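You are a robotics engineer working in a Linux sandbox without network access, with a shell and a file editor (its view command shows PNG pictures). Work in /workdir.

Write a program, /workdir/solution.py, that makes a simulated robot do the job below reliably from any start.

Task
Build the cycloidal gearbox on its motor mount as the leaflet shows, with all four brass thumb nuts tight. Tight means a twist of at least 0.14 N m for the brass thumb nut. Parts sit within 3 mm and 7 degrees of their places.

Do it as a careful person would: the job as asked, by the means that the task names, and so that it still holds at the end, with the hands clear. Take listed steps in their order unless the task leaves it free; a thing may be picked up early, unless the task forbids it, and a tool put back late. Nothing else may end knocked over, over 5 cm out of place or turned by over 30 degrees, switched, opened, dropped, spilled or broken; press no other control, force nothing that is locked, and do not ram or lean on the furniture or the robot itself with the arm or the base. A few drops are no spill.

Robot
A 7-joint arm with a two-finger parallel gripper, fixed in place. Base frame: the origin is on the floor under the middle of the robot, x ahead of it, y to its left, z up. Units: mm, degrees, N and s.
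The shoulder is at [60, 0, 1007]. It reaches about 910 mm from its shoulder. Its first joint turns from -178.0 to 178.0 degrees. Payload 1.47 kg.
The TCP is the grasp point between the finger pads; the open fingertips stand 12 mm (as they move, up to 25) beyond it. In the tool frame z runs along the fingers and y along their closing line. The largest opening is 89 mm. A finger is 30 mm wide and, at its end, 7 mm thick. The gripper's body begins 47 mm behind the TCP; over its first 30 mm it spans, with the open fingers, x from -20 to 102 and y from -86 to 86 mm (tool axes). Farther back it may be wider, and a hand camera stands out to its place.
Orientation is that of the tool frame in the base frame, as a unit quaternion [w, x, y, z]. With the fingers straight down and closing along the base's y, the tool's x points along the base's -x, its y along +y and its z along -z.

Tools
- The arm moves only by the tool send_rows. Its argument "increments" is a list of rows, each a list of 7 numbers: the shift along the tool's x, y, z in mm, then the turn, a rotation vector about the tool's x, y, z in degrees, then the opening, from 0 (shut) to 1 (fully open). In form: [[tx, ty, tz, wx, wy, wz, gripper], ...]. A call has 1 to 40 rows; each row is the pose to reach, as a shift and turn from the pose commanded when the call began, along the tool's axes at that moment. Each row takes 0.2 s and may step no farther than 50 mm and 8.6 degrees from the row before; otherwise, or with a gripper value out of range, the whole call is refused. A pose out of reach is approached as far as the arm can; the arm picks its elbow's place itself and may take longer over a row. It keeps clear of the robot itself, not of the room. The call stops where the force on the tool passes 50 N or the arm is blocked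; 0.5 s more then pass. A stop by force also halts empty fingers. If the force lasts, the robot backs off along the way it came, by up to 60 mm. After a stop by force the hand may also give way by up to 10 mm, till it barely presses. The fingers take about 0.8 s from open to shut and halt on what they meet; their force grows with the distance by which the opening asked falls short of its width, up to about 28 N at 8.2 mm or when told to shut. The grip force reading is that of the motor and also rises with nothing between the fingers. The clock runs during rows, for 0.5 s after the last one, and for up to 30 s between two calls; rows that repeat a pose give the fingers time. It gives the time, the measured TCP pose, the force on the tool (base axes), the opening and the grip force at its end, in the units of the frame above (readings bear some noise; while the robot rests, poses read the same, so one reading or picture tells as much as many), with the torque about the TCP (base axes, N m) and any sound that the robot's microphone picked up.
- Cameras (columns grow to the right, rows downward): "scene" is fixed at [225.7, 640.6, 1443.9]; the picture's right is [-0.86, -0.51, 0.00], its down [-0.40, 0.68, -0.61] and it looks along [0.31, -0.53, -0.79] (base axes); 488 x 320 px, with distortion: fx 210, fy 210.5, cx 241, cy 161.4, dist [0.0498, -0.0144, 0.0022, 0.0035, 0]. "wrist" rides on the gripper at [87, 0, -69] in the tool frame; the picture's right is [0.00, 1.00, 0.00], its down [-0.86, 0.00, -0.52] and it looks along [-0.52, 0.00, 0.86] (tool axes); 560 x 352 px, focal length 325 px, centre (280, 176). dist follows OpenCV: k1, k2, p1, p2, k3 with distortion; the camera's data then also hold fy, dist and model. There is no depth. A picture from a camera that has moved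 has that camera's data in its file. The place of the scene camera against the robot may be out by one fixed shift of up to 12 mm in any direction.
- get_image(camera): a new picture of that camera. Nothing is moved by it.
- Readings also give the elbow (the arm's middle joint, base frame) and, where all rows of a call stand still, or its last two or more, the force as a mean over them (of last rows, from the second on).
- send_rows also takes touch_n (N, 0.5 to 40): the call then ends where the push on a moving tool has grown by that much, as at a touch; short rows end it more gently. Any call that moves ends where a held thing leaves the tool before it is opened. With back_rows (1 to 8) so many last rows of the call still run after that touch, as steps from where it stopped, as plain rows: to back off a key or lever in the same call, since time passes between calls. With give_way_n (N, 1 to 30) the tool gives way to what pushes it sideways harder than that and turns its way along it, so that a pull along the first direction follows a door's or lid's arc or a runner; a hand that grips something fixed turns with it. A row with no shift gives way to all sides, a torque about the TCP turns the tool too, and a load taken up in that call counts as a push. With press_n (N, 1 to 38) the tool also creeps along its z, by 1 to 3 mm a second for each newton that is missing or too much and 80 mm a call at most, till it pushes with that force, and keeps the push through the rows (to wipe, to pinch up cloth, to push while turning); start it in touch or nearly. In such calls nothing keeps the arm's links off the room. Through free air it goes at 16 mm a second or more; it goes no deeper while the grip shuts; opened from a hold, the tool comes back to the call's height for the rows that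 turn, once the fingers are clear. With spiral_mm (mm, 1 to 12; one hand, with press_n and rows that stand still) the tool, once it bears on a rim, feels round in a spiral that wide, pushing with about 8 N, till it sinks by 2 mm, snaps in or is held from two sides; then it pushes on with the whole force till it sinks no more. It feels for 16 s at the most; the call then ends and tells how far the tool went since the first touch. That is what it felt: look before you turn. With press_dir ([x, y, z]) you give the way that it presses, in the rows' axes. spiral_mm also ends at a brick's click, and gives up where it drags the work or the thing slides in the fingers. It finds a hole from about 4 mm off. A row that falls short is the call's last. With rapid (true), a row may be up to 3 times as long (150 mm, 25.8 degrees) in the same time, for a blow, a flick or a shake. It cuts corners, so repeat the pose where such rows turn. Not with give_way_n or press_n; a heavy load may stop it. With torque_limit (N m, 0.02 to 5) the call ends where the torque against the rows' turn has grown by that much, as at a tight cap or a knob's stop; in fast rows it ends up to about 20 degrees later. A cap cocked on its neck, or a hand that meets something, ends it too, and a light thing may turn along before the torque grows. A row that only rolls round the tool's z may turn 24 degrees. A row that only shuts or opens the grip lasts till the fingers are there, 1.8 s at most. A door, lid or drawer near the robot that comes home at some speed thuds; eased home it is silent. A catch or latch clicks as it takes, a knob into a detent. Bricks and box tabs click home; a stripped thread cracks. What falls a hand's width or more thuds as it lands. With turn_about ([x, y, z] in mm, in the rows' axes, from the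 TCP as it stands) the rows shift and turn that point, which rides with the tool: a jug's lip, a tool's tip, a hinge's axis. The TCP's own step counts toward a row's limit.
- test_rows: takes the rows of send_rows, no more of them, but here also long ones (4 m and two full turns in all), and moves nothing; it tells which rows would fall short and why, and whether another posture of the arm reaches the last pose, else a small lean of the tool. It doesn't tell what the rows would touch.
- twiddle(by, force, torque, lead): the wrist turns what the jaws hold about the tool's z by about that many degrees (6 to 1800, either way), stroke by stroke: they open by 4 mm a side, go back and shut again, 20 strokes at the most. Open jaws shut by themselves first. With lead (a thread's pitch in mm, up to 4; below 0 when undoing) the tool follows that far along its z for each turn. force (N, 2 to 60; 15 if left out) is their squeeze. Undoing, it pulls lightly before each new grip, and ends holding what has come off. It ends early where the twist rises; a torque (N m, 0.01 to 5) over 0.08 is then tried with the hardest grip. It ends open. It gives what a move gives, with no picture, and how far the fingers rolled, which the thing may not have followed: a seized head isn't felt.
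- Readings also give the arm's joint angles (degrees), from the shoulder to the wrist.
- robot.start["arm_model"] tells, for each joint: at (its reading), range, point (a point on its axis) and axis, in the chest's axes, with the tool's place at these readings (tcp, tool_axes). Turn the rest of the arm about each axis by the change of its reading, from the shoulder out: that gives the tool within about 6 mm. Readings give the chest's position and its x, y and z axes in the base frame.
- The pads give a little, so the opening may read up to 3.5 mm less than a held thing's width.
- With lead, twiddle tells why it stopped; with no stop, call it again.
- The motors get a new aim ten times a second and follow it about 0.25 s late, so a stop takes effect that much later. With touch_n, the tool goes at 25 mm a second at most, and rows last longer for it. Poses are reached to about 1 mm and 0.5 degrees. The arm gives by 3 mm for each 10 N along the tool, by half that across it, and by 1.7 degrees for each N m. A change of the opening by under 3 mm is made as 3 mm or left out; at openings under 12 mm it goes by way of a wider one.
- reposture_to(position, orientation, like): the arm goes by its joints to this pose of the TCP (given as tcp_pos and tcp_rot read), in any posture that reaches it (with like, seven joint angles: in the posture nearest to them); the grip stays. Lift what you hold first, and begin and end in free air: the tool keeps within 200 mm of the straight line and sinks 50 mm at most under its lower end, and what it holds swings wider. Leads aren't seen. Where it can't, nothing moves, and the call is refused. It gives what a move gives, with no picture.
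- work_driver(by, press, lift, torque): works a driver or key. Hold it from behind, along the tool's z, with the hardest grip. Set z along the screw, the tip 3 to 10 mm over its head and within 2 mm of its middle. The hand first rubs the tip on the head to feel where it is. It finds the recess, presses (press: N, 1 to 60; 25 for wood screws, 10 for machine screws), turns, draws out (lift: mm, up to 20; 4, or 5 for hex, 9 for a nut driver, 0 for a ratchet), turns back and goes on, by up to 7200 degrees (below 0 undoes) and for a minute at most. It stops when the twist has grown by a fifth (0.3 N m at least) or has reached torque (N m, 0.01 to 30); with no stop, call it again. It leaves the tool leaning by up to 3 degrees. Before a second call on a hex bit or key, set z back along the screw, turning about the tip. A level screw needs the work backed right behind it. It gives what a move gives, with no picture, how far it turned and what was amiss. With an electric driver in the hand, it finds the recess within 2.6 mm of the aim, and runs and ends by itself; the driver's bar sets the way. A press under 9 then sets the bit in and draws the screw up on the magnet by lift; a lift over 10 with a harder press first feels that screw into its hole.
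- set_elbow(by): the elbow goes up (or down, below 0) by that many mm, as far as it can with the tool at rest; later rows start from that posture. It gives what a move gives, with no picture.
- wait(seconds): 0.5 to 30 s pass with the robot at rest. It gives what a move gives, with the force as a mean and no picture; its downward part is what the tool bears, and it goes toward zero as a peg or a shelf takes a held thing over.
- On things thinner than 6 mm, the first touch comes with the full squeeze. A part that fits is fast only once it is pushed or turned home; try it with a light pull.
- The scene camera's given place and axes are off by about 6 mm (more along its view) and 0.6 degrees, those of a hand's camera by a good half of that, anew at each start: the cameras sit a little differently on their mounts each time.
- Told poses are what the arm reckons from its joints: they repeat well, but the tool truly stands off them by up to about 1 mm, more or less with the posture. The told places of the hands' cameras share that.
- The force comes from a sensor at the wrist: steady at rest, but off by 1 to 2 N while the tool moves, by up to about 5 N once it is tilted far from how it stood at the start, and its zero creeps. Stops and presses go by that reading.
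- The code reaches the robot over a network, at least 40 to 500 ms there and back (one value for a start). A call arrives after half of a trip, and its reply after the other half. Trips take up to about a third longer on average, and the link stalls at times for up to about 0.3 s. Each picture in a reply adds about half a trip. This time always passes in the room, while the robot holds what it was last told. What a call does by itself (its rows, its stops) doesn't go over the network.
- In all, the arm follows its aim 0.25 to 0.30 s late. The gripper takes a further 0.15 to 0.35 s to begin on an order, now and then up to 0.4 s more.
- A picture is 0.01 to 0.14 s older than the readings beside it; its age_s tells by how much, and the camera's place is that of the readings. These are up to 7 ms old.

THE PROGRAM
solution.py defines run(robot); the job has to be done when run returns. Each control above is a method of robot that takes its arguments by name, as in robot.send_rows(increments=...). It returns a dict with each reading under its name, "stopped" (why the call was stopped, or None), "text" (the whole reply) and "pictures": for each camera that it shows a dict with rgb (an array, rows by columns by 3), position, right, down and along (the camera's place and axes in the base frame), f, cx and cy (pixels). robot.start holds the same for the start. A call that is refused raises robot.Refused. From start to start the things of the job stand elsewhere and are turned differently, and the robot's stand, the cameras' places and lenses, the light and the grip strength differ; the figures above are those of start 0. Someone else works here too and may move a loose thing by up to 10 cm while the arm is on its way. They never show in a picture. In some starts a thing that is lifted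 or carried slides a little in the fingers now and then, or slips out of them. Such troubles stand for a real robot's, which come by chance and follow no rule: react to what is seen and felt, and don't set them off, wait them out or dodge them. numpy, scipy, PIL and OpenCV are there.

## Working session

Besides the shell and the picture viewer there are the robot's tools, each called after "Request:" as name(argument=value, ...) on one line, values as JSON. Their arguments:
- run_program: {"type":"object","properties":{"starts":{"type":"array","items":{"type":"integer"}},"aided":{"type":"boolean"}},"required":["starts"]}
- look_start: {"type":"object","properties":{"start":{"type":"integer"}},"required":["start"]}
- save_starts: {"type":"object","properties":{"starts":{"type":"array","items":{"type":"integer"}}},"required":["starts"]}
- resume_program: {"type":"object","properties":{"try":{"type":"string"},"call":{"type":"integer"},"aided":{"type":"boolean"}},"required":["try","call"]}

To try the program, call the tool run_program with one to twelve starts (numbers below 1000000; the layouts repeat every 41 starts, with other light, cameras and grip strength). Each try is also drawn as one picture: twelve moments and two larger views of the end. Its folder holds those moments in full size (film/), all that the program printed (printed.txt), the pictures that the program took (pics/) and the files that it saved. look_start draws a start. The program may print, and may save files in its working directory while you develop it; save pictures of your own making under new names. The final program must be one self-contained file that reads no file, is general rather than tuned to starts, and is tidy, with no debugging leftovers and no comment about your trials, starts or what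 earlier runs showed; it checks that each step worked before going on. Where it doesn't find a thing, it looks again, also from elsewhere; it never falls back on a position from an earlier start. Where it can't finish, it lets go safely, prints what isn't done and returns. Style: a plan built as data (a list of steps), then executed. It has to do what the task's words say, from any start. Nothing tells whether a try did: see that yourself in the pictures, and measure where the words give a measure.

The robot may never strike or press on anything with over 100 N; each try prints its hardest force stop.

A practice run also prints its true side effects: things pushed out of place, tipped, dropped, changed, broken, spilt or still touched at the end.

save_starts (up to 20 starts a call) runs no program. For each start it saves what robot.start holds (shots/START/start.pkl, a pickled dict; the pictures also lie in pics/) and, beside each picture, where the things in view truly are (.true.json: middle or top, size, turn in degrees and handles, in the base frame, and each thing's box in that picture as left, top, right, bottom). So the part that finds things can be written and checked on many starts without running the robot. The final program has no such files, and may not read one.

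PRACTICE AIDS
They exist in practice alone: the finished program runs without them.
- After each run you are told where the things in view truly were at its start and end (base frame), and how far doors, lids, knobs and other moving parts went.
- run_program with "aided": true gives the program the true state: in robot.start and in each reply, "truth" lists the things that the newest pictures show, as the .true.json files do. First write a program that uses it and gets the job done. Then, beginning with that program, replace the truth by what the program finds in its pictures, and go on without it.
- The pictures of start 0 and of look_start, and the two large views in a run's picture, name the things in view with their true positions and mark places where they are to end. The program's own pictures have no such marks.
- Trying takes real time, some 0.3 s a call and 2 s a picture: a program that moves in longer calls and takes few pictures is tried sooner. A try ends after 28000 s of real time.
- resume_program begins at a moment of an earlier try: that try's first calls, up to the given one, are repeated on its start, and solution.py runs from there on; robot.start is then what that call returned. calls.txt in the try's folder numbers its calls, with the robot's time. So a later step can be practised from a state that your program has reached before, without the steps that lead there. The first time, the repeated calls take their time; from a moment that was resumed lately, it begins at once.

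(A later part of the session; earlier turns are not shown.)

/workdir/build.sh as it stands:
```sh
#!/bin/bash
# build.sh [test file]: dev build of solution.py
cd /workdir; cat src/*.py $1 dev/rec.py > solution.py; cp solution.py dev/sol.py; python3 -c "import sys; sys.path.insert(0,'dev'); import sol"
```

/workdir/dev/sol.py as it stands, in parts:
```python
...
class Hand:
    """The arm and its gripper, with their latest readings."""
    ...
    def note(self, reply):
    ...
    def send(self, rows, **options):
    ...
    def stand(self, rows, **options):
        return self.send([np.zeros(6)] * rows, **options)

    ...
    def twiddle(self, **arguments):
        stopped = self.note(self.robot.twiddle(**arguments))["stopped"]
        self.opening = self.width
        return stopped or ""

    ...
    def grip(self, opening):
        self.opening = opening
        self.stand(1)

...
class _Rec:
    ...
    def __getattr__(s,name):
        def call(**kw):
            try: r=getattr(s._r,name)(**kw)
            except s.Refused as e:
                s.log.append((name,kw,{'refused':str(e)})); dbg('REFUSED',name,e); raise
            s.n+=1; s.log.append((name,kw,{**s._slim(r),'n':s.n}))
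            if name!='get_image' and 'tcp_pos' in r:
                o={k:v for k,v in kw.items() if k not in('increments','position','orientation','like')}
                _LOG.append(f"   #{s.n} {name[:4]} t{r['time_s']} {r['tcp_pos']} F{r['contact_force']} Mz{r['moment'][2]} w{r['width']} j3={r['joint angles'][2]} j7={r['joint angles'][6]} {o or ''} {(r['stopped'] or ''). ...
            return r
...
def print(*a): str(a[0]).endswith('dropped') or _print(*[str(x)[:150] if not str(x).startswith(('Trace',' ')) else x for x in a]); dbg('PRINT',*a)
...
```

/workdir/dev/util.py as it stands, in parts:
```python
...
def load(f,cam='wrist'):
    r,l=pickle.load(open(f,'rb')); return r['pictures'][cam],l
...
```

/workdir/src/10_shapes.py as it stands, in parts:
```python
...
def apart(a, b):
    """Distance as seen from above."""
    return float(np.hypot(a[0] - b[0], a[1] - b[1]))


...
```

Request:
run_program(starts=[1038,1098,50,51,52,53,54,55,56,57,58,59])

```text
start 1038: the program ran to its end; ended at 1853 s after 641 calls; force stops 0; side effects: none; picture: runs/039_start1038/film.png
truly, at the start (base frame, mm): red cam middle [772.0, -121.0, 744.0], turned 166.0 degrees; bronze bush middle [570.0, -96.0, 744.0], turned 70.0 degrees; orange lobed disc middle [448.0, -263.0, 744.0], turned 89.0 degrees; blue cam middle [539.0, -231.0, 744.0], turned -113.0 degrees; bronze bush middle [764.0, -387.0, 744.0], turned -35.0 degrees; teal lobed disc middle [512.0, -504.0, 744.0], turned 91.0 degrees; steel ring pin middle [620.0, 140.0, 768.0], turned -81.0 degrees; steel ring pin middle [624.0, 111.0, 768.0], turned -81.0 degrees; steel ring pin middle [629.0, 81.0, 768.0], turned -81.0 degrees; steel ring pin middle [634.0, 51.0, 768.0], turned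 -81.0 degrees; steel ring pin middle [652.0, 145.0, 768.0], turned -81.0 degrees; steel ring pin middle [656.0, 116.0, 768.0], turned -81.0 degrees; steel ring pin middle [661.0, 86.0, 768.0], turned -81.0 degrees; steel ring pin middle [665.0, 56.0, 768.0], turned -81.0 degrees; dark output flange middle [555.0, -397.0, 766.0], turned 152.0 degrees; square gearbox cover middle [465.0, -118.0, 752.0], turned -35.0 degrees
truly, at the end (base frame, mm): steel ring pin middle [605.0, -150.0, 813.0], turned -45.0 degrees; steel ring pin middle [614.0, -127.0, 813.0], turned -44.0 degrees; steel ring pin middle [660.0, -127.0, 813.0], turned -55.0 degrees; steel ring pin middle [669.0, -150.0, 813.0], turned -45.0 degrees; steel ring pin middle [660.0, -172.0, 813.0], turned -130.0 degrees; steel ring pin middle [637.0, -182.0, 813.0], turned -7.0 degrees; steel ring pin middle [614.0, -173.0, 813.0], turned -135.0 degrees; dark output flange middle [637.0, -150.0, 830.0], turned 169.0 degrees; square gearbox cover middle [637.0, -150.0, 840.0], turned 0.0 degrees; brass thumb nut middle [677.0, -190.0, 845.0], turned -97.0 degrees; brass thumb nut middle [677.0, -110.0, 845.0], turned 9.0 degrees; brass thumb nut middle [597.0, -110.0, 845.0], turned -92.0 degrees; brass thumb nut middle [597.0, -190.0, 845.0], turned 65.0 degrees; wooden pin block middle [645.0, 99.0, 750.0], turned -80.0 degrees; gearbox leaflet middle [950.0, -66.0, 873.0], turned -94.0 degrees
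built
real s 1563 cpu 95

start 1098: the program ran to its end; ended at 1691 s after 529 calls; force stops 0; side effects: none; picture: runs/039_start1098/film.png
truly, at the start (base frame, mm): red cam middle [334.0, 32.0, 744.0], turned 84.0 degrees; bronze bush middle [432.0, -211.0, 744.0], turned 3.0 degrees; orange lobed disc middle [363.0, -353.0, 744.0], turned -172.0 degrees; bronze bush middle [610.0, -323.0, 744.0], turned 118.0 degrees; teal lobed disc middle [598.0, -229.0, 744.0], turned -88.0 degrees; steel ring pin middle [551.0, 55.0, 768.0], turned -88.0 degrees; steel ring pin middle [552.0, 25.0, 768.0], turned -88.0 degrees; steel ring pin middle [553.0, -5.0, 768.0], turned -88.0 degrees; steel ring pin middle [554.0, -35.0, 768.0], turned -88.0 degrees; steel ring pin middle [583.0, 56.0, 768.0], turned -88.0 degrees; steel ring pin middle [584.0, 26.0, 768.0], turned -88.0 degrees; steel ring pin middle [585.0, -4.0, 768.0], turned -88.0 degrees; steel ring pin middle [586.0, -34.0, 768.0], turned -88.0 degrees; dark output flange middle [604.0, -129.0, 766.0], turned 49.0 degrees; square gearbox cover middle [395.0, 165.0, 752.0], turned 171.0 degrees; brass thumb nut middle [376.0, 73.0, 747.0], turned 26.0 degrees
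truly, at the end (base frame, mm): steel ring pin middle [465.0, -122.0, 813.0], turned -135.0 degrees; steel ring pin middle [455.0, -100.0, 813.0], turned -125.0 degrees; steel ring pin middle [464.0, -77.0, 813.0], turned -124.0 degrees; steel ring pin middle [487.0, -68.0, 813.0], turned -153.0 degrees; steel ring pin middle [510.0, -77.0, 813.0], turned -135.0 degrees; steel ring pin middle [519.0, -100.0, 813.0], turned -125.0 degrees; steel ring pin middle [510.0, -122.0, 813.0], turned 36.0 degrees; steel ring pin middle [487.0, -132.0, 813.0], turned -8.0 degrees; dark output flange middle [487.0, -99.0, 830.0], turned 68.0 degrees; square gearbox cover middle [488.0, -99.0, 840.0], turned 90.0 degrees; brass thumb nut middle [447.0, -140.0, 845.0], turned -10.0 degrees; brass thumb nut middle [447.0, -60.0, 845.0], turned -20.0 degrees; brass thumb nut middle [527.0, -140.0, 845.0], turned -91.0 degrees; brass thumb nut middle [527.0, -60.0, 845.0], turned -114.0 degrees; wooden pin block middle [568.0, 10.0, 750.0], turned -88.0 degrees; gearbox leaflet middle [769.0, -109.0, 873.0], turned -90.0 degrees
fit red cam: the fingers hold nothing
built
real s 1339 cpu 65

start 50: the program ran to its end; ended at 1807 s after 550 calls; force stops 0; side effects: none; picture: runs/039_start50/film.png
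truly, at the start (base frame, mm): red cam middle [609.0, 353.0, 744.0], turned -11.0 degrees; bronze bush middle [436.0, 146.0, 744.0], turned -32.0 degrees; orange lobed disc middle [704.0, 173.0, 744.0], turned -179.0 degrees; blue cam middle [526.0, 218.0, 744.0], turned 174.0 degrees; bronze bush middle [484.0, 109.0, 744.0], turned -40.0 degrees; teal lobed disc middle [521.0, 17.0, 744.0], turned -41.0 degrees; steel ring pin middle [317.0, 501.0, 768.0], turned -21.0 degrees; steel ring pin middle [345.0, 491.0, 768.0], turned -21.0 degrees; steel ring pin middle [373.0, 480.0, 768.0], turned -21.0 degrees; steel ring pin middle [401.0, 469.0, 768.0], turned -21.0 degrees; steel ring pin middle [328.0, 531.0, 768.0], turned -21.0 degrees; steel ring pin middle [356.0, 520.0, 768.0], turned -21.0 degrees; steel ring pin middle [384.0, 510.0, 768.0], turned -21.0 degrees; steel ring pin middle [412.0, 499.0, 768.0], turned -21.0 degrees; dark output flange middle [648.0, 242.0, 766.0], turned -50.0 degrees; square gearbox cover middle [359.0, 286.0, 752.0], turned 158.0 degrees
truly, at the end (base frame, mm): steel ring pin middle [486.0, 312.0, 813.0], turned -88.0 degrees; steel ring pin middle [463.0, 322.0, 813.0], turned 80.0 degrees; steel ring pin middle [454.0, 344.0, 813.0], turned 81.0 degrees; steel ring pin middle [463.0, 367.0, 813.0], turned 36.0 degrees; steel ring pin middle [486.0, 376.0, 813.0], turned -89.0 degrees; steel ring pin middle [509.0, 367.0, 813.0], turned 80.0 degrees; steel ring pin middle [518.0, 344.0, 813.0], turned 87.0 degrees; steel ring pin middle [508.0, 322.0, 813.0], turned 35.0 degrees; dark output flange middle [486.0, 344.0, 830.0], turned -45.0 degrees; square gearbox cover middle [486.0, 344.0, 840.0], turned 135.0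 degrees; brass thumb nut middle [429.0, 344.0, 845.0], turned -37.0 degrees; brass thumb nut middle [486.0, 288.0, 845.0], turned -20.0 degrees; brass thumb nut middle [486.0, 401.0, 845.0], turned 65.0 degrees; brass thumb nut middle [542.0, 344.0, 845.0], turned 41.0 degrees; wooden pin block middle [364.0, 500.0, 750.0], turned -21.0 degrees; gearbox leaflet middle [720.0, 554.0, 873.0], turned -39.0 degrees
screw on thumb nut 1: the fingers hold nothing
built
real s 1543 cpu 64

start 51: the program ran to its end; ended at 1815 s after 630 calls; force stops 0; side effects: none; picture: runs/039_start51/film.png
truly, at the start (base frame, mm): red cam middle [837.0, 255.0, 744.0], turned -7.0 degrees; bronze bush middle [658.0, 269.0, 744.0], turned 48.0 degrees; orange lobed disc middle [427.0, 202.0, 744.0], turned -81.0 degrees; blue cam middle [551.0, 455.0, 744.0], turned 19.0 degrees; bronze bush middle [536.0, 225.0, 744.0], turned -123.0 degrees; teal lobed disc middle [624.0, 71.0, 744.0], turned -91.0 degrees; steel ring pin middle [429.0, 520.0, 768.0], turned -46.0 degrees; steel ring pin middle [450.0, 498.0, 768.0], turned -46.0 degrees; steel ring pin middle [473.0, 521.0, 768.0], turned -46.0 degrees; dark output flange middle [606.0, 179.0, 766.0], turned 64.0 degrees; square gearbox cover middle [380.0, 408.0, 752.0], turned -4.0 degrees; brass thumb nut middle [664.0, 454.0, 747.0], turned -23.0 degrees; brass thumb nut middle [235.0, 450.0, 747.0], turned -158.0 degrees; brass thumb nut middle [462.0, 682.0, 747.0], turned 36.0 degrees
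truly, at the end (base frame, mm): steel ring pin middle [556.0, 312.0, 813.0], turned -110.0 degrees; steel ring pin middle [534.0, 322.0, 813.0], turned -82.0 degrees; steel ring pin middle [525.0, 344.0, 813.0], turned -82.0 degrees; steel ring pin middle [534.0, 367.0, 813.0], turned -128.0 degrees; steel ring pin middle [556.0, 376.0, 813.0], turned -99.0 degrees; steel ring pin middle [579.0, 367.0, 813.0], turned -90.0 degrees; steel ring pin middle [589.0, 344.0, 813.0], turned -100.0 degrees; steel ring pin middle [579.0, 322.0, 813.0], turned -128.0 degrees; dark output flange middle [557.0, 344.0, 830.0], turned 59.0 degrees; square gearbox cover middle [557.0, 344.0, 840.0], turned -45.0 degrees; brass thumb nut middle [500.0, 344.0, 845.0], turned -38.0 degrees; brass thumb nut middle [556.0, 288.0, 845.0], turned 92.0 degrees; brass thumb nut middle [613.0, 344.0, 845.0], turned -162.0 degrees; brass thumb nut middle [556.0, 401.0, 845.0], turned 1.0 degrees; wooden pin block middle [430.0, 542.0, 750.0], turned -46.0 degrees; gearbox leaflet middle [805.0, 544.0, 873.0], turned -45.0 degrees
fit red cam: the fingers hold nothing
built
real s 1431 cpu 67

start 52: the program ran to its end; ended at 1848 s after 569 calls; force stops 0; side effects: none; picture: runs/039_start52/film.png
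truly, at the start (base frame, mm): red cam middle [207.0, 305.0, 744.0], turned 117.0 degrees; bronze bush middle [640.0, 111.0, 744.0], turned -108.0 degrees; orange lobed disc middle [550.0, 86.0, 744.0], turned 61.0 degrees; blue cam middle [287.0, 352.0, 744.0], turned -83.0 degrees; bronze bush middle [403.0, 242.0, 744.0], turned 5.0 degrees; teal lobed disc middle [485.0, 202.0, 744.0], turned -166.0 degrees; dark output flange middle [571.0, 322.0, 766.0], turned 101.0 degrees; square gearbox cover middle [197.0, 473.0, 752.0], turned -155.0 degrees; brass thumb nut middle [225.0, 248.0, 747.0], turned 45.0 degrees; brass thumb nut middle [214.0, 611.0, 747.0], turned -79.0 degrees; brass thumb nut middle [352.0, 267.0, 747.0], turned 36.0 degrees; brass thumb nut middle [319.0, 686.0, 747.0], turned 5.0 degrees; wooden pin block middle [321.0, 547.0, 750.0], turned -65.0 degrees
truly, at the end (base frame, mm): steel ring pin middle [415.0, 312.0, 813.0], turned -130.0 degrees; steel ring pin middle [392.0, 322.0, 813.0], turned -81.0 degrees; steel ring pin middle [383.0, 344.0, 813.0], turned -80.0 degrees; steel ring pin middle [392.0, 367.0, 813.0], turned -141.0 degrees; steel ring pin middle [415.0, 377.0, 813.0], turned -97.0 degrees; steel ring pin middle [438.0, 367.0, 813.0], turned -90.0 degrees; steel ring pin middle [447.0, 344.0, 813.0], turned -90.0 degrees; steel ring pin middle [438.0, 322.0, 813.0], turned -135.0 degrees; dark output flange middle [415.0, 345.0, 830.0], turned 108.0 degrees; square gearbox cover middle [416.0, 345.0, 840.0], turned -135.0 degrees; brass thumb nut middle [415.0, 288.0, 845.0], turned 4.0 degrees; brass thumb nut middle [359.0, 344.0, 845.0], turned -136.0 degrees; brass thumb nut middle [415.0, 401.0, 845.0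], turned 157.0 degrees; brass thumb nut middle [472.0, 344.0, 845.0], turned -54.0 degrees; wooden pin block middle [321.0, 546.0, 750.0], turned -65.0 degrees; gearbox leaflet middle [618.0, 571.0, 873.0], turned -53.0 degrees
fit cover: the fingers hold nothing
built
real s 1590 cpu 67

start 53: the program ran to its end; ended at 1665 s after 520 calls; force stops 0; side effects: none; picture: runs/039_start53/film.png
truly, at the start (base frame, mm): red cam middle [645.0, -218.0, 744.0], turned -6.0 degrees; bronze bush middle [440.0, -419.0, 744.0], turned -48.0 degrees; orange lobed disc middle [286.0, -88.0, 744.0], turned -165.0 degrees; blue cam middle [484.0, -255.0, 744.0], turned -24.0 degrees; bronze bush middle [307.0, -410.0, 744.0], turned -154.0 degrees; teal lobed disc middle [299.0, -336.0, 744.0], turned 62.0 degrees; steel ring pin middle [556.0, 69.0, 768.0], turned -85.0 degrees; steel ring pin middle [559.0, 39.0, 768.0], turned -85.0 degrees; steel ring pin middle [561.0, 9.0, 768.0], turned -85.0 degrees; steel ring pin middle [564.0, -21.0, 768.0], turned -85.0 degrees; steel ring pin middle [588.0, 72.0, 768.0], turned -85.0 degrees; steel ring pin middle [591.0, 42.0, 768.0], turned -85.0 degrees; steel ring pin middle [593.0, 12.0, 768.0], turned -85.0 degrees; steel ring pin middle [596.0, -18.0, 768.0], turned -85.0 degrees; dark output flange middle [320.0, -189.0, 766.0], turned -126.0 degrees; square gearbox cover middle [403.0, 58.0, 752.0], turned -117.0 degrees
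truly, at the end (base frame, mm): steel ring pin middle [464.0, -172.0, 813.0], turned -135.0 degrees; steel ring pin middle [455.0, -150.0, 813.0], turned 35.0 degrees; steel ring pin middle [510.0, -127.0, 813.0], turned -135.0 degrees; steel ring pin middle [519.0, -150.0, 813.0], turned 35.0 degrees; steel ring pin middle [510.0, -172.0, 813.0], turned 36.0 degrees; steel ring pin middle [487.0, -182.0, 813.0], turned -55.0 degrees; dark output flange middle [487.0, -150.0, 830.0], turned -89.0 degrees; square gearbox cover middle [487.0, -150.0, 840.0], turned 180.0 degrees; brass thumb nut middle [527.0, -110.0, 845.0], turned -142.0 degrees; brass thumb nut middle [447.0, -110.0, 845.0], turned -160.0 degrees; brass thumb nut middle [447.0, -190.0, 845.0], turned -54.0 degrees; brass thumb nut middle [527.0, -190.0, 845.0], turned 3.0 degrees; wooden pin block middle [575.0, 25.0, 750.0], turned -85.0 degrees; gearbox leaflet middle [776.0, -80.0, 873.0], turned -92.0 degrees
built
real s 1331 cpu 61

start 54: the program ran to its end; ended at 1918 s after 634 calls; force stops 0; side effects: none; picture: runs/039_start54/film.png
truly, at the start (base frame, mm): red cam middle [772.0, -121.0, 744.0], turned 166.0 degrees; bronze bush middle [570.0, -96.0, 744.0], turned 70.0 degrees; orange lobed disc middle [448.0, -263.0, 744.0], turned 89.0 degrees; blue cam middle [539.0, -231.0, 744.0], turned -113.0 degrees; bronze bush middle [764.0, -387.0, 744.0], turned -35.0 degrees; teal lobed disc middle [512.0, -504.0, 744.0], turned 91.0 degrees; steel ring pin middle [620.0, 140.0, 768.0], turned -81.0 degrees; steel ring pin middle [624.0, 111.0, 768.0], turned -81.0 degrees; steel ring pin middle [629.0, 81.0, 768.0], turned -81.0 degrees; steel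 ring pin middle [634.0, 51.0, 768.0], turned -81.0 degrees; steel ring pin middle [652.0, 145.0, 768.0], turned -81.0 degrees; steel ring pin middle [656.0, 116.0, 768.0], turned -81.0 degrees; steel ring pin middle [661.0, 86.0, 768.0], turned -81.0 degrees; steel ring pin middle [665.0, 56.0, 768.0], turned -81.0 degrees; dark output flange middle [555.0, -397.0, 766.0], turned 152.0 degrees; square gearbox cover middle [465.0, -118.0, 752.0], turned -35.0 degrees
truly, at the end (base frame, mm): steel ring pin middle [605.0, -150.0, 813.0], turned -124.0 degrees; steel ring pin middle [615.0, -173.0, 813.0], turned -135.0 degrees; steel ring pin middle [614.0, -127.0, 813.0], turned 34.0 degrees; steel ring pin middle [660.0, -127.0, 813.0], turned -135.0 degrees; steel ring pin middle [669.0, -150.0, 813.0], turned -126.0 degrees; steel ring pin middle [660.0, -172.0, 813.0], turned 35.0 degrees; steel ring pin middle [637.0, -182.0, 813.0], turned -9.0 degrees; dark output flange middle [637.0, -150.0, 830.0], turned 168.0 degrees; square gearbox cover middle [637.0, -150.0, 840.0], turned 0.0 degrees; brass thumb nut middle [677.0, -190.0, 845.0], turned -101.0 degrees; brass thumb nut middle [677.0, -110.0, 845.0], turned 5.0 degrees; brass thumb nut middle [597.0, -110.0, 845.0], turned -95.0 degrees; brass thumb nut middle [597.0, -190.0, 845.0], turned 66.0 degrees; wooden pin block middle [649.0, 99.0, 750.0], turned -79.0 degrees; gearbox leaflet middle [950.0, -66.0, 873.0], turned -94.0 degrees
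fit blue cam: the blue cam stays 14 mm over its seat
built
real s 1546 cpu 77

start 55: the program ran to its end; ended at 1781 s after 544 calls; force stops 0; side effects: none; picture: runs/039_start55/film.png
truly, at the start (base frame, mm): red cam middle [687.0, 259.0, 744.0], turned -140.0 degrees; bronze bush middle [707.0, 116.0, 744.0], turned 166.0 degrees; orange lobed disc middle [465.0, 105.0, 744.0], turned 16.0 degrees; blue cam middle [160.0, 316.0, 744.0], turned -72.0 degrees; bronze bush middle [406.0, 200.0, 744.0], turned -52.0 degrees; teal lobed disc middle [617.0, 285.0, 744.0], turned -8.0 degrees; steel ring pin middle [412.0, 465.0, 768.0], turned -35.0 degrees; steel ring pin middle [437.0, 447.0, 768.0], turned -35.0 degrees; steel ring pin middle [461.0, 430.0, 768.0], turned -35.0 degrees; steel ring pin middle [486.0, 413.0, 768.0], turned -35.0 degrees; steel ring pin middle [431.0, 491.0, 768.0], turned -35.0 degrees; steel ring pin middle [455.0, 474.0, 768.0], turned -35.0 degrees; steel ring pin middle [480.0, 456.0, 768.0], turned -35.0 degrees; steel ring pin middle [504.0, 439.0, 768.0], turned -35.0 degrees; dark output flange middle [596.0, 174.0, 766.0], turned -146.0 degrees; square gearbox cover middle [301.0, 397.0, 752.0], turned -165.0 degrees
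truly, at the end (base frame, mm): steel ring pin middle [451.0, 277.0, 813.0], turned -91.0 degrees; steel ring pin middle [428.0, 286.0, 813.0], turned 80.0 degrees; steel ring pin middle [418.0, 309.0, 813.0], turned -81.0 degrees; steel ring pin middle [428.0, 332.0, 813.0], turned 15.0 degrees; steel ring pin middle [451.0, 341.0, 813.0], turned -90.0 degrees; steel ring pin middle [473.0, 332.0, 813.0], turned 81.0 degrees; steel ring pin middle [483.0, 309.0, 813.0], turned 80.0 degrees; steel ring pin middle [473.0, 286.0, 813.0], turned 36.0 degrees; dark output flange middle [450.0, 309.0, 830.0], turned -149.0 degrees; square gearbox cover middle [450.0, 309.0, 840.0], turned 135.0 degrees; brass thumb nut middle [507.0, 309.0, 845.0], turned 59.0 degrees; brass thumb nut middle [450.0, 252.0, 845.0], turned -35.0 degrees; brass thumb nut middle [394.0, 309.0, 845.0], turned -93.0 degrees; brass thumb nut middle [450.0, 366.0, 845.0], turned -22.0 degrees; wooden pin block middle [458.0, 452.0, 750.0], turned -35.0 degrees; gearbox leaflet middle [696.0, 479.0, 873.0], turned -52.0 degrees
fit bronze bush 1: the fingers hold nothing
built
real s 1681 cpu 63

start 56: the program ran to its end; ended at 1814 s after 594 calls; force stops 0; side effects: none; picture: runs/039_start56/film.png
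truly, at the start (base frame, mm): red cam middle [367.0, 154.0, 744.0], turned -155.0 degrees; bronze bush middle [496.0, 351.0, 744.0], turned 122.0 degrees; orange lobed disc middle [495.0, 232.0, 744.0], turned 75.0 degrees; blue cam middle [422.0, 263.0, 744.0], turned -112.0 degrees; bronze bush middle [463.0, 103.0, 744.0], turned 129.0 degrees; teal lobed disc middle [559.0, 143.0, 744.0], turned -51.0 degrees; steel ring pin middle [259.0, 618.0, 768.0], turned -22.0 degrees; steel ring pin middle [287.0, 607.0, 768.0], turned -22.0 degrees; steel ring pin middle [315.0, 595.0, 768.0], turned -22.0 degrees; steel ring pin middle [342.0, 584.0, 768.0], turned -22.0 degrees; steel ring pin middle [271.0, 647.0, 768.0], turned -22.0 degrees; steel ring pin middle [299.0, 636.0, 768.0], turned -22.0 degrees; steel ring pin middle [326.0, 625.0, 768.0], turned -22.0 degrees; steel ring pin middle [354.0, 614.0, 768.0], turned -22.0 degrees; dark output flange middle [597.0, 358.0, 766.0], turned -56.0 degrees; square gearbox cover middle [176.0, 383.0, 752.0], turned -142.0 degrees
truly, at the end (base frame, mm): steel ring pin middle [379.0, 348.0, 813.0], turned -90.0 degrees; steel ring pin middle [357.0, 357.0, 813.0], turned -66.0 degrees; steel ring pin middle [348.0, 380.0, 813.0], turned 80.0 degrees; steel ring pin middle [357.0, 402.0, 813.0], turned 37.0 degrees; steel ring pin middle [379.0, 412.0, 813.0], turned -90.0 degrees; steel ring pin middle [402.0, 403.0, 813.0], turned -81.0 degrees; steel ring pin middle [412.0, 380.0, 813.0], turned 81.0 degrees; steel ring pin middle [402.0, 357.0, 813.0], turned 36.0 degrees; dark output flange middle [379.0, 380.0, 830.0], turned 59.0 degrees; square gearbox cover middle [379.0, 380.0, 840.0], turned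 -135.0 degrees; brass thumb nut middle [323.0, 380.0, 845.0], turned -1.0 degrees; brass thumb nut middle [436.0, 380.0, 845.0], turned 82.0 degrees; brass thumb nut middle [380.0, 323.0, 845.0], turned 33.0 degrees; brass thumb nut middle [380.0, 436.0, 845.0], turned -176.0 degrees; wooden pin block middle [307.0, 616.0, 750.0], turned -22.0 degrees; gearbox leaflet middle [656.0, 550.0, 873.0], turned -44.0 degrees
fit output flange: the fingers hold nothing
built
real s 1506 cpu 83

start 57: the program ran to its end; ended at 2542 s after 859 calls; force stops 0; side effects: none; picture: runs/039_start57/film.png
truly, at the start (base frame, mm): bronze bush middle [306.0, -298.0, 744.0], turned 97.0 degrees; orange lobed disc middle [589.0, -105.0, 744.0], turned -122.0 degrees; blue cam middle [652.0, -416.0, 744.0], turned 2.0 degrees; bronze bush middle [654.0, -342.0, 744.0], turned 140.0 degrees; teal lobed disc middle [347.0, -435.0, 744.0], turned 108.0 degrees; steel ring pin middle [556.0, 66.0, 768.0], turned -87.0 degrees; steel ring pin middle [558.0, 36.0, 768.0], turned -87.0 degrees; steel ring pin middle [559.0, 6.0, 768.0], turned -87.0 degrees; steel ring pin middle [561.0, -24.0, 768.0], turned -87.0 degrees; steel ring pin middle [588.0, 68.0, 768.0], turned -87.0 degrees; steel ring pin middle [590.0, 38.0, 768.0], turned -87.0 degrees; steel ring pin middle [591.0, 8.0, 768.0], turned -87.0 degrees; steel ring pin middle [593.0, -22.0, 768.0], turned -87.0 degrees; dark output flange middle [295.0, -153.0, 766.0], turned -111.0 degrees; square gearbox cover middle [399.0, -4.0, 752.0], turned 167.0 degrees; brass thumb nut middle [499.0, 102.0, 747.0], turned -129.0 degrees
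truly, at the end (base frame, mm): steel ring pin middle [465.0, -222.0, 813.0], turned -135.0 degrees; steel ring pin middle [455.0, -200.0, 813.0], turned -58.0 degrees; steel ring pin middle [464.0, -177.0, 813.0], turned 35.0 degrees; steel ring pin middle [487.0, -168.0, 813.0], turned -10.0 degrees; steel ring pin middle [510.0, -177.0, 813.0], turned -135.0 degrees; steel ring pin middle [519.0, -200.0, 813.0], turned 99.0 degrees; steel ring pin middle [510.0, -223.0, 813.0], turned 35.0 degrees; steel ring pin middle [487.0, -232.0, 813.0], turned -99.0 degrees; dark output flange middle [487.0, -200.0, 830.0], turned -88.0 degrees; square gearbox cover middle [487.0, -200.0, 840.0], turned -180.0 degrees; brass thumb nut middle [447.0, -160.0, 845.0], turned -157.0 degrees; brass thumb nut middle [527.0, -160.0, 845.0], turned 141.0 degrees; brass thumb nut middle [447.0, -240.0, 845.0], turned -134.0 degrees; brass thumb nut middle [527.0, -240.0, 845.0], turned -179.0 degrees; wooden pin block middle [574.0, 21.0, 750.0], turned -87.0 degrees; gearbox leaflet middle [763.0, -89.0, 873.0], turned -93.0 degrees
fit ring pin 1: the fingers hold nothing
fit ring pin 1: the ring pin is not felt in its place
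fit ring pin 7: the fingers hold nothing
fit ring pin 7: the fingers hold nothing
screw on thumb nut 3: the fingers hold nothing
built
real s 2041 cpu 178

start 58: the program ran to its end; ended at 1820 s after 566 calls; force stops 0; side effects: none; picture: runs/039_start58/film.png
truly, at the start (base frame, mm): red cam middle [369.0, 348.0, 744.0], turned -46.0 degrees; bronze bush middle [350.0, 310.0, 744.0], turned 68.0 degrees; orange lobed disc middle [729.0, 124.0, 744.0], turned -24.0 degrees; blue cam middle [555.0, 267.0, 744.0], turned -149.0 degrees; bronze bush middle [634.0, 339.0, 744.0], turned 147.0 degrees; teal lobed disc middle [775.0, 327.0, 744.0], turned 127.0 degrees; steel ring pin middle [381.0, 594.0, 768.0], turned -29.0 degrees; steel ring pin middle [407.0, 579.0, 768.0], turned -29.0 degrees; steel ring pin middle [433.0, 565.0, 768.0], turned -29.0 degrees; steel ring pin middle [460.0, 550.0, 768.0], turned -29.0 degrees; steel ring pin middle [397.0, 622.0, 768.0], turned -29.0 degrees; steel ring pin middle [423.0, 607.0, 768.0], turned -29.0 degrees; steel ring pin middle [449.0, 593.0, 768.0], turned -29.0 degrees; steel ring pin middle [475.0, 578.0, 768.0], turned -29.0 degrees; dark output flange middle [801.0, 223.0, 766.0], turned 173.0 degrees; square gearbox cover middle [254.0, 462.0, 752.0], turned -153.0 degrees
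truly, at the end (base frame, mm): steel ring pin middle [521.0, 348.0, 813.0], turned -90.0 degrees; steel ring pin middle [498.0, 357.0, 813.0], turned 80.0 degrees; steel ring pin middle [489.0, 380.0, 813.0], turned 80.0 degrees; steel ring pin middle [499.0, 402.0, 813.0], turned 35.0 degrees; steel ring pin middle [521.0, 412.0, 813.0], turned -90.0 degrees; steel ring pin middle [544.0, 403.0, 813.0], turned 80.0 degrees; steel ring pin middle [553.0, 380.0, 813.0], turned 80.0 degrees; steel ring pin middle [544.0, 357.0, 813.0], turned 125.0 degrees; dark output flange middle [521.0, 380.0, 830.0], turned -148.0 degrees; square gearbox cover middle [521.0, 380.0, 840.0], turned 135.0 degrees; brass thumb nut middle [465.0, 380.0, 845.0], turned 106.0 degrees; brass thumb nut middle [521.0, 323.0, 845.0], turned -97.0 degrees; brass thumb nut middle [578.0, 380.0, 845.0], turned 5.0 degrees; brass thumb nut middle [521.0, 436.0, 845.0], turned 86.0 degrees; wooden pin block middle [428.0, 586.0, 750.0], turned -29.0 degrees; gearbox leaflet middle [762.0, 576.0, 873.0], turned -39.0 degrees
fit teal disc: the fingers hold nothing
built
real s 1456 cpu 67

start 59: the program ran to its end; ended at 2022 s after 623 calls; force stops 0; side effects: none; picture: runs/039_start59/film.png
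truly, at the start (base frame, mm): red cam middle [389.0, -325.0, 744.0], turned 58.0 degrees; bronze bush middle [380.0, -132.0, 744.0], turned -178.0 degrees; orange lobed disc middle [318.0, -219.0, 744.0], turned -146.0 degrees; blue cam middle [401.0, -482.0, 744.0], turned -153.0 degrees; bronze bush middle [591.0, -133.0, 744.0], turned 33.0 degrees; teal lobed disc middle [529.0, -326.0, 744.0], turned 138.0 degrees; steel ring pin middle [535.0, 60.0, 768.0], turned -70.0 degrees; steel ring pin middle [545.0, 32.0, 768.0], turned -70.0 degrees; steel ring pin middle [555.0, 4.0, 768.0], turned -70.0 degrees; steel ring pin middle [566.0, -24.0, 768.0], turned -70.0 degrees; steel ring pin middle [565.0, 71.0, 768.0], turned -70.0 degrees; steel ring pin middle [575.0, 43.0, 768.0], turned -70.0 degrees; steel ring pin middle [585.0, 15.0, 768.0], turned -70.0 degrees; steel ring pin middle [596.0, -13.0, 768.0], turned -70.0 degrees; dark output flange middle [531.0, -421.0, 766.0], turned 160.0 degrees; square gearbox cover middle [383.0, 83.0, 752.0], turned 87.0 degrees
truly, at the end (base frame, mm): steel ring pin middle [464.0, -172.0, 813.0], turned -125.0 degrees; steel ring pin middle [455.0, -150.0, 813.0], turned 35.0 degrees; steel ring pin middle [464.0, -127.0, 813.0], turned 36.0 degrees; steel ring pin middle [510.0, -127.0, 813.0], turned -135.0 degrees; steel ring pin middle [519.0, -150.0, 813.0], turned 36.0 degrees; steel ring pin middle [510.0, -172.0, 813.0], turned 46.0 degrees; steel ring pin middle [487.0, -182.0, 813.0], turned -42.0 degrees; dark output flange middle [487.0, -150.0, 830.0], turned 168.0 degrees; square gearbox cover middle [487.0, -150.0, 840.0], turned 90.0 degrees; brass thumb nut middle [527.0, -110.0, 845.0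], turned -133.0 degrees; brass thumb nut middle [447.0, -110.0, 845.0], turned 133.0 degrees; brass thumb nut middle [527.0, -190.0, 845.0], turned -41.0 degrees; brass thumb nut middle [447.0, -190.0, 845.0], turned 95.0 degrees; wooden pin block middle [565.0, 23.0, 750.0], turned -70.0 degrees; gearbox leaflet middle [771.0, -120.0, 873.0], turned -84.0 degrees; black relay middle [535.0, -595.0, 757.0], turned 2.0 degrees
fit red cam: the fingers hold nothing
fit orange disc: the fingers hold nothing
screw on thumb nut 4: the fingers hold nothing
built
real s 1632 cpu 75
```

```bash
cd /workdir && cp -r src dev/src_039 && grep -h TWIST runs/039*/log.txt | cut -c1-90 | sed 's/stopped in row/row/' | awk '{print $3,$4,$5,$6,$7,$8,$9}' | tr '\n' ';'; echo; grep -h "twid" runs/039*/log.txt | sed 's/.*} //' | sed -E 's/[0-9]+ degrees/N degrees/' | sort | uniq -c | sort -rn | head -6 | cut -c1-220; awk '/step 5 /,/step 6 /' runs/039_start54/log.txt | grep -v "^   #" | cut -c1-150 | head -24; echo; grep -E "A Up|take" runs/039_start54/log.txt | awk '$4 ~ /^\[6[0-9][0-9]/ || $3 ~ /^\[6[0-9][0-9]/' | cut -c1-120 | head -16; awk '/step 8 /,/step 9 /' runs/039_start57/log.txt | grep -v "^   #" | cut -c1-150 | head -34
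```

```text
6.16 -0.03 0.11 row 15: the torque;19.81 0.01 -0.07 None   ;0.47 -0.06 -0.04 row 3: the torque;5.48 0.12 -0.06 row 13: the torque;10.46 0.12 0.02 row 23: the torque;10.54 -0.09 0.02 row 23: the torque;0.33 -0.1 -0.04 row 3: the torque;14.17 -0.07 0.0 row 30: the torque;0.15 -0.16 -0.13 row 3: the torque;0.36 -0.04 0.02 row 3: the torque;20.05 0.08 0.03 None   ;12.66 0.05 -0.02 row 27: the torque;9.57 0.02 0.0 row 21: the torque;19.82 0.13 0.12 None   ;19.98 0.06 0.03 None   ;20.03 0.02 -0.04 None   ;8.45 -0.08 0.02 row 19: the torque;0.36 -0.09 -0.16 row 3: the torque;18.93 -0.05 -0.01 row 40: the torque;0.47 -0.03 0.02 row 3: the torque;18.28 -0.12 -0.01 row 39: the torque;0.58 -0.04 -0.04 row 4: the torque;4.23 -0.06 0.0 row 11: the torque;13.75 -0.11 -0.04 row 29: the torque;
     96 
     48 the twist at the wrist rose to the torque asked for
@132 --- step 5 fit blue cam
@132 search [('blue c', 0.0, 538, -231, 745, 0.82)]
@135 look 0.83
@135 A Up [ 538.94 -231.14  740.98  233.89]
@135 take [ 538.94 -231.14  740.98  233.89] roll 9.65 tilt 0 0.0 True room 13.38 30 [ 0.    0.   27.59] 0
@144 offer [ 0.12 -0.28 13.9 ]
@147 pressed [-1.18  0.52 14.3 ]
@148 spiral [-0.29  0.41 13.4 ]
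@149 spiral [-0.89  0.85 13.6 ]
@151 pressed [-0.42  0.5  13.2 ]
@153 spiral [-0.4   0.65 13.52]
@153 PRINT fit blue cam: the blue cam stays 14 mm over its seat
@158 set down [ 501.21 -257.81  740.28  219.36] [-0.13 -0.58  0.28] roll 0.0 0.0 [-23.1, 25.7, -7.4, 119.1, 5.9, 35.5, -4.2]
@161 search [('blue c', 0, 501, -257, 744, 1.0)]
@161 search [('blue c', 0, 501, -257, 744, 1.0)]
@164 look 0.82
@164 A Up [ 500.71 -258.58  740.    232.99]
@164 take [ 500.71 -258.58  740.    232.99] roll -6.61 tilt 0 0.0 True room 36.34 30 [ 0.    0.   27.59] 0
@174 offer [ 0.17  0.26 12.52]
@177 pressed [ 0.02  0.56 11.72]
@178 spiral [ 0.13  0.62 -1.18]
@183 felt -0.07
@184 --- step 6 fit bronze bush 2

@247 A Up [644.8   99.14 740.98  98.71]
@247 take [667.43  57.08 745.98  98.71] roll -76.66 tilt 0 0.0 True room 3.76 22 [ 0.    0.   57.87] 0
@271 A Up [646.09  99.42 740.98  99.72]
@271 take [664.4   87.33 745.98  99.72] roll -78.5 tilt 0 0.0 True room 3.76 22 [ 0.    0.   57.87] 0
@295 A Up [647.42  99.55 740.98 100.51]
@295 take [660.42 117.22 745.98 100.51] roll 79.47 tilt 0 0.0 True room 3.76 22 [ 0.    0.   57.87] 0
@324 A Up [649.53  99.8  740.98  99.54]
@324 take [657.85 146.83 745.98  99.54] roll -4.26 tilt 0 0.0 True room 14.03 22 [ 0.    0.   57.87] 0
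@351 A Up [649.4   99.27 740.98  99.6 ]
@351 take [641.13  52.23 745.98  99.6 ] roll -75.53 tilt 0 0.0 True room 12.05 22 [ 0.    0.   57.87] 0
@372 A Up [650.09  99.6  740.98 100.48]
@372 take [637.09  81.94 745.98 100.48] roll -77.6 tilt 0 0.0 True room 12.05 22 [ 0.    0.   57.87] 0
@397 A Up [650.46 100.02 740.98 101.13]
@397 take [626.08 141.09 745.98 101.13] roll 77.13 tilt 0 0.0 True room 12.05 22 [ 0.    0.   57.87] 0
@422 A Up [651.19  99.94 740.98 101.06]
@422 take [632.61 111.59 745.98 101.06] roll 0.04 tilt 0 0.0 True room 17.81 22 [ 0.    0.   57.87] 0
@195 --- step 8 fit ring pin 1
@195 search [('pin ra', 0.0, 574, 22, 750, 0.9)]
@198 look 0.86
@198 A Up [574.98  21.98 740.48  93.24]
@198 take [593.5  -22.05 745.48  93.24] roll -74.39 tilt 0 0.0 True room 3.76 22 [ 0.    0.   57.87] 0
@206 PRINT fit ring pin 1: the fingers hold nothing
@212 felt nothing
@212 search [('pin ra', 0.0, 574, 21, 750, 1.0)]
@215 look 0.87
@215 A Up [574.79  21.83 740.48  93.11]
@230 search [('ring p', 0, 542, -119, 764, 0.77)]
@246 standing 0.0 None 0
@246 lying 0.77 [ 542.2  -119.91  764.52] 0.0 0
@249 look 0.64
@249 A Up [ 536.87 -128.41  740.48    0.  ]
@249 take [ 536.87 -128.41  740.48    0.  ] roll 85.07 tilt 0 0.0 True room 9.02 22 [ 0.    0.   57.87] 0
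@258 offer [ 0.2  -0.96 10.2 ]
@263 pressed [ 0.66 -1.81  9.8 ]
@266 spiral [ 2.06 -2.34  5.1 ]
@267 spiral [ 0.78 -0.5  -1.9 ]
@277 felt 3.28
@278 take [ 487.4  -232.11  792.78  270.03] roll 6.03 tilt 0 0.0 False room 5.3 22 [ 0.   -0.   57.87] 0
@289 set down [ 415.94 -427.7   738.08  241.61] [ 0.57  0.15 -1.92] roll 0.0 0.0 [-42.5, 29.6, -8.6, 107.0, 6.4, 44.1, -4.0]
@292 PRINT fit ring pin 1: the ring pin is not felt in its place
@292 search [('pin ra', 0.0, 574, 21, 750, 1.0)]
@295 look 0.88
@295 A Up [574.99  21.81 740.48  93.23]
@295 search [('ring p', 0, 415, -428, 763, 1.0)]
@313 standing 0.0 None 0
@313 lying 0.86 [ 433.06 -448.66  744.05] 128.0 90
@313 take [ 447.22 -466.78  744.05  128.  ] roll -1.7 tilt 20 -90.0 False room 75.95 22.0 [15.29  0.   22.35] 0
@324 set down [ 423.94 -431.68  787.78  210.25] [0.59 0.35 1.83] roll 80.0 -70.0 [-111.5, 64.9, 48.1, 95.4, 26.9, 59.5, -125.4]
@327 search [('pin ra', 0.0, 574, 21, 750, 1.0)]
@336 look 0.87
```

```bash
cd /workdir && tail -32 runs/039_start53/log.txt | cut -c1-200; python3 - <<'EOF'
import pickle,glob,numpy as np
L=pickle.load(open('/workdir/runs/038_start1040/rec.pkl','rb'))
print([t for n,k,r in L for t in r.get('truth') or [] if 'nut' in t['name'] and t['centre'][2]>840][-2:])
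L=pickle.load(open('/workdir/runs/039_start53/rec.pkl','rb'))
T=[r for n,k,r in L if n=='twiddle']; print(T[-1]['text']); print([k for k in T[-1]])
M=[]
for f in glob.glob('/workdir/runs/039*/rec.pkl'):
    L=pickle.load(open(f,'rb')); free=[r['moment'][2] for n,k,r in L[-40:] if 'moment' in r and r['width']>25]
    for i,(n,k,r) in enumerate(L):
        if 'torque_limit' in k: M.append((round(abs(r['joint angles'][6]-L[i-1][2]['joint angles'][6])),r['width'],r['finger_force'],round((r['moment'][2]+L[i+1][2]['moment'][2])/2-np.mean(free),2).item(),np.std(free).round(3).item()))
print(sorted(M))
EOF
```

```text
   #493 send t1606.2 [447.4, -190.1, 866.2] F[-0.1, 1.2, 0.4] Mz-0.01 w29.6 j3=-13.0 j7=-16.1  
   #494 send t1608.0 [447.4, -189.9, 926.3] F[-0.1, 1.0, 0.3] Mz-0.01 w29.6 j3=-12.7 j7=-14.2  
   #495 send t1609.5 [447.0, -189.6, 927.2] F[-0.1, 1.0, 0.1] Mz-0.01 w9.1 j3=-12.7 j7=-14.2  
   #496 send t1612.1 [447.5, -190.7, 883.2] F[0.0, 1.1, 0.4] Mz-0.01 w9.1 j3=-13.0 j7=-15.2 {'touch_n': 3} 
   #497 send t1613.9 [447.1, -190.5, 877.8] F[0.0, 1.0, 1.0] Mz-0.02 w9.1 j3=-13.0 j7=-15.3 {'touch_n': 2} row 6: TOUCH
@497 felt 0.06
   #498 send t1615.0 [447.5, -191.4, 927.5] F[-0.2, 1.1, 0.0] Mz-0.02 w9.1 j3=-12.9 j7=-14.4  
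   #499 send t1616.1 [447.5, -191.4, 950.5] F[-0.1, 1.0, 0.2] Mz-0.01 w9.1 j3=-12.7 j7=-14.1  
   #500 send t1617.5 [527.2, -189.2, 949.0] F[-0.1, 0.8, 0.2] Mz-0.01 w9.1 j3=-11.1 j7=-1.4  
   #501 send t1619.0 [527.2, -189.2, 949.2] F[0.0, 1.0, 0.3] Mz-0.01 w32.3 j3=-11.1 j7=-1.4  
   #502 send t1620.1 [526.5, -190.1, 906.9] F[-0.2, 1.0, 0.4] Mz-0.01 w32.3 j3=-11.0 j7=-2.0  
   #503 send t1622.4 [527.5, -190.5, 867.9] F[-0.2, 1.0, 0.8] Mz-0.01 w32.3 j3=-10.8 j7=-2.7 {'touch_n': 4} 
   #504 send t1623.9 [527.7, -190.0, 868.1] F[0.4, 3.0, 0.7] Mz0.02 w20.0 j3=-10.7 j7=-2.8  
   #505 send t1625.2 [527.7, -190.0, 868.1] F[0.6, 3.2, 0.6] Mz0.0 w20.0 j3=-10.7 j7=-2.8  
   #506 send t1635.9 [527.6, -190.1, 868.0] F[0.0, 0.5, 0.5] Mz0.08 w19.2 j3=-12.9 j7=16.6 {'torque_limit': 0.16} 
   #507 send t1637.1 [527.6, -190.1, 868.0] F[0.1, 0.8, 0.6] Mz0.03 w19.2 j3=-12.9 j7=16.7  
@507 TWIST 20.05 0.08 0.03 None
   #508 send t1638.4 [527.6, -190.0, 868.1] F[-0.3, 0.9, 0.5] Mz-0.02 w31.7 j3=-13.0 j7=17.3  
   #509 send t1640.3 [527.3, -190.2, 927.9] F[0.2, 1.1, 0.3] Mz-0.02 w31.7 j3=-13.3 j7=17.8  
   #510 send t1641.4 [527.9, -190.2, 950.5] F[0.0, 0.8, 0.1] Mz-0.02 w31.7 j3=-13.4 j7=18.1  
   #511 send t1643.1 [446.7, -190.2, 949.4] F[-0.4, 0.7, 0.2] Mz0.0 w31.7 j3=-14.7 j7=1.6  
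   #512 send t1644.0 [447.3, -190.1, 949.5] F[-0.1, 0.9, 0.1] Mz-0.01 w31.7 j3=-14.7 j7=1.7  
   #513 send t1645.1 [447.1, -191.0, 907.3] F[0.0, 1.1, 0.6] Mz0.0 w31.7 j3=-15.0 j7=0.9  
   #514 send t1647.4 [447.0, -190.2, 867.9] F[-0.3, 1.0, 0.4] Mz-0.01 w31.7 j3=-15.0 j7=0.0 {'touch_n': 4} 
   #515 send t1648.7 [447.1, -189.7, 867.9] F[-0.3, 1.0, 0.1] Mz-0.08 w20.0 j3=-15.0 j7=0.0  
   #516 send t1650.0 [447.1, -189.7, 867.8] F[-0.4, 0.9, 0.4] Mz-0.01 w20.0 j3=-15.0 j7=0.0  
   #517 send t1660.7 [447.1, -189.7, 867.8] F[0.2, 1.4, 0.4] Mz0.04 w19.2 j3=-15.1 j7=12.7 {'torque_limit': 0.16} row 27: the torque grew by the amount asked
   #518 send t1661.9 [447.1, -189.7, 867.8] F[-0.2, 1.1, 0.4] Mz-0.03 w19.2 j3=-15.1 j7=12.6  
@518 TWIST 12.66 0.05 -0.02 stopped in row 27: the torque grew by the amount asked; the commanded pose is now the measured one
   #519 send t1663.4 [447.2, -189.7, 867.8] F[-0.1, 1.0, 0.4] Mz-0.01 w31.7 j3=-15.1 j7=12.6  
   #520 send t1665.3 [447.3, -189.6, 928.2] F[0.0, 1.0, -0.2] Mz-0.01 w31.7 j3=-14.8 j7=14.0  
@520 PRINT built
[{'name': 'brass thumb nut', 'centre': [323.0, 380.0, 845.0], 'size': [20.0, 20.0, 14.0], 'yaw': 40.0, 'tilt': 0, 'foot_top_z': [838.0, 852.0]}, {'name': 'brass thumb nut', 'centre': [323.0, 380.0, 845.0], 'size': [20.0, 20.0, 14.0], 'yaw': 40.0, 'tilt': 0, 'foot_top_z': [838.0, 852.0]}]
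time_s: 1605.3
tcp_pos: [447.4, -190.1, 866.2]
tcp_rot: [-0.005, 0.995, -0.095, -0.003]
contact_force: [-0.1, 1.4, 0.3]
mean force: [-0.09, 1.22, 0.38]
moment: [-0.21, -0.06, -0.01]
width: 29.6
finger_force: 0.1
joint angles: [-13.3, 1.4, -13.0, 133.2, 0.9, 46.0, -16.1]
elbow: [114.0, -25.0, 1299.1]
chest position: [-0.1, 0.0, 1007.0]
chest axes: [[1.0, 0.0, 0.0], [0.0, 1.0, 0.0], [0.0, 0.0, 1.0]]
fingers rolled: 232.0
strokes: 4
stopped: the twist at the wrist rose to the torque asked for
['stopped', 'text', 'time_s', 'tcp_pos', 'tcp_rot', 'contact_force', 'mean force', 'moment', 'width', 'finger_force', 'joint angles', 'elbow', 'chest position', 'chest axes', 'fingers rolled', 'strokes', 'pictures', 'n']
[(0, 19.5, 22.9, 0.01, 0.005), (0, 19.5, 28.2, -0.04, 0.007), (0, 19.6, 28.2, -0.04, 0.005), (0, 19.9, 28.2, -0.02, 0.006), (1, 19.2, 27.7, -0.08, 0.007), (1, 19.6, 28.0, -0.0, 0.004), (1, 19.9, 27.7, -0.01, 0.006), (5, 19.0, 27.6, 0.01, 0.003), (6, 19.2, 27.9, 0.0, 0.007), (6, 19.2, 28.1, -0.04, 0.005), (8, 19.1, 28.1, 0.0, 0.005), (9, 19.2, 27.4, -0.02, 0.008), (10, 19.6, 27.6, 0.02, 0.005), (10, 19.6, 28.3, -0.01, 0.005), (13, 19.0, 28.5, -0.03, 0.003), (13, 19.2, 27.3, 0.02, 0.005), (13, 19.2, 28.3, -0.04, 0.007), (17, 19.6, 28.0, -0.02, 0.004), (18, 19.2, 27.8, 0.04, 0.005), (18, 19.2, 28.2, 0.14, 0.008), (18, 19.5, 23.3, 0.0, 0.005), (19, 19.1, 28.3, 0.04, 0.005), (19, 19.2, 27.6, 0.07, 0.005), (20, 19.5, 28.1, 0.02, 0.005)]
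```

```bash
cd /workdir && grep -n twiddle runs/039_start53/calls.txt | tail -3 | cut -c1-160; grep "lens" runs/039_start53/log.txt; cat > dev/t_tw2.py <<'EOF'

def run(robot):
    h=Hand(robot); p=h.at.copy()
    def nut():
        T=[t for c in ('scene','wrist') for t in robot.get_image(camera=c).get('truth') or [] if 'nut' in t['name'] and apart(t['centre'],p)<8]
        return (T[0]['yaw'],T[0]['foot_top_z']) if T else None
    def mz(n=8):
        m=[h.stand(1)['moment'][2] for _ in range(n)]; return round(float(np.mean(m)),3),round(float(np.std(m)),3),h.width
    print('begin',nut(),'free',mz(3))
    h.grip(0); print('gripped',mz())
    h.send([[0,0,0,0,0,k] for k in range(1,11)]); print('loose +10',mz(),nut()); h.grip(30)
    r=robot.twiddle(by=1800,lead=1.0,torque=0.21); h.note(r); h.opening=h.width; print(r['fingers rolled'],r['strokes'],r['stopped'],nut())
    h.grip(0); print('gripped',mz(),nut())
    for i in range(4):
        h.send([[0,0,0,0,0,k] for k in range(1,6)]); print('tight +5',mz(),nut())
    h.grip(30); print('open',nut())
    for tq in (0.21,0.3):
        r=robot.twiddle(by=1800,lead=1.0,torque=tq); h.note(r); h.opening=h.width; print(tq,r['fingers rolled'],r['strokes'],r['stopped'],nut(),r.get('sound'))
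    h.grip(0)
    for i in range(4):
        h.send([[0,0,0,0,0,-k] for k in range(1,6)]); print('tight -5',mz(),nut())
    h.grip(30)
EOF
./build.sh dev/t_tw2.py
```

```text
490:490 1510.8 s twiddle
491:491 1570.8 s twiddle
492:492 1605.3 s twiddle
@23 lens [-0.38 -2.64 -0.67  0.23  0.04 -0.41  0.72 -0.43] mount [ 487.12 -150.13  740.58  270.14] 0.86
```

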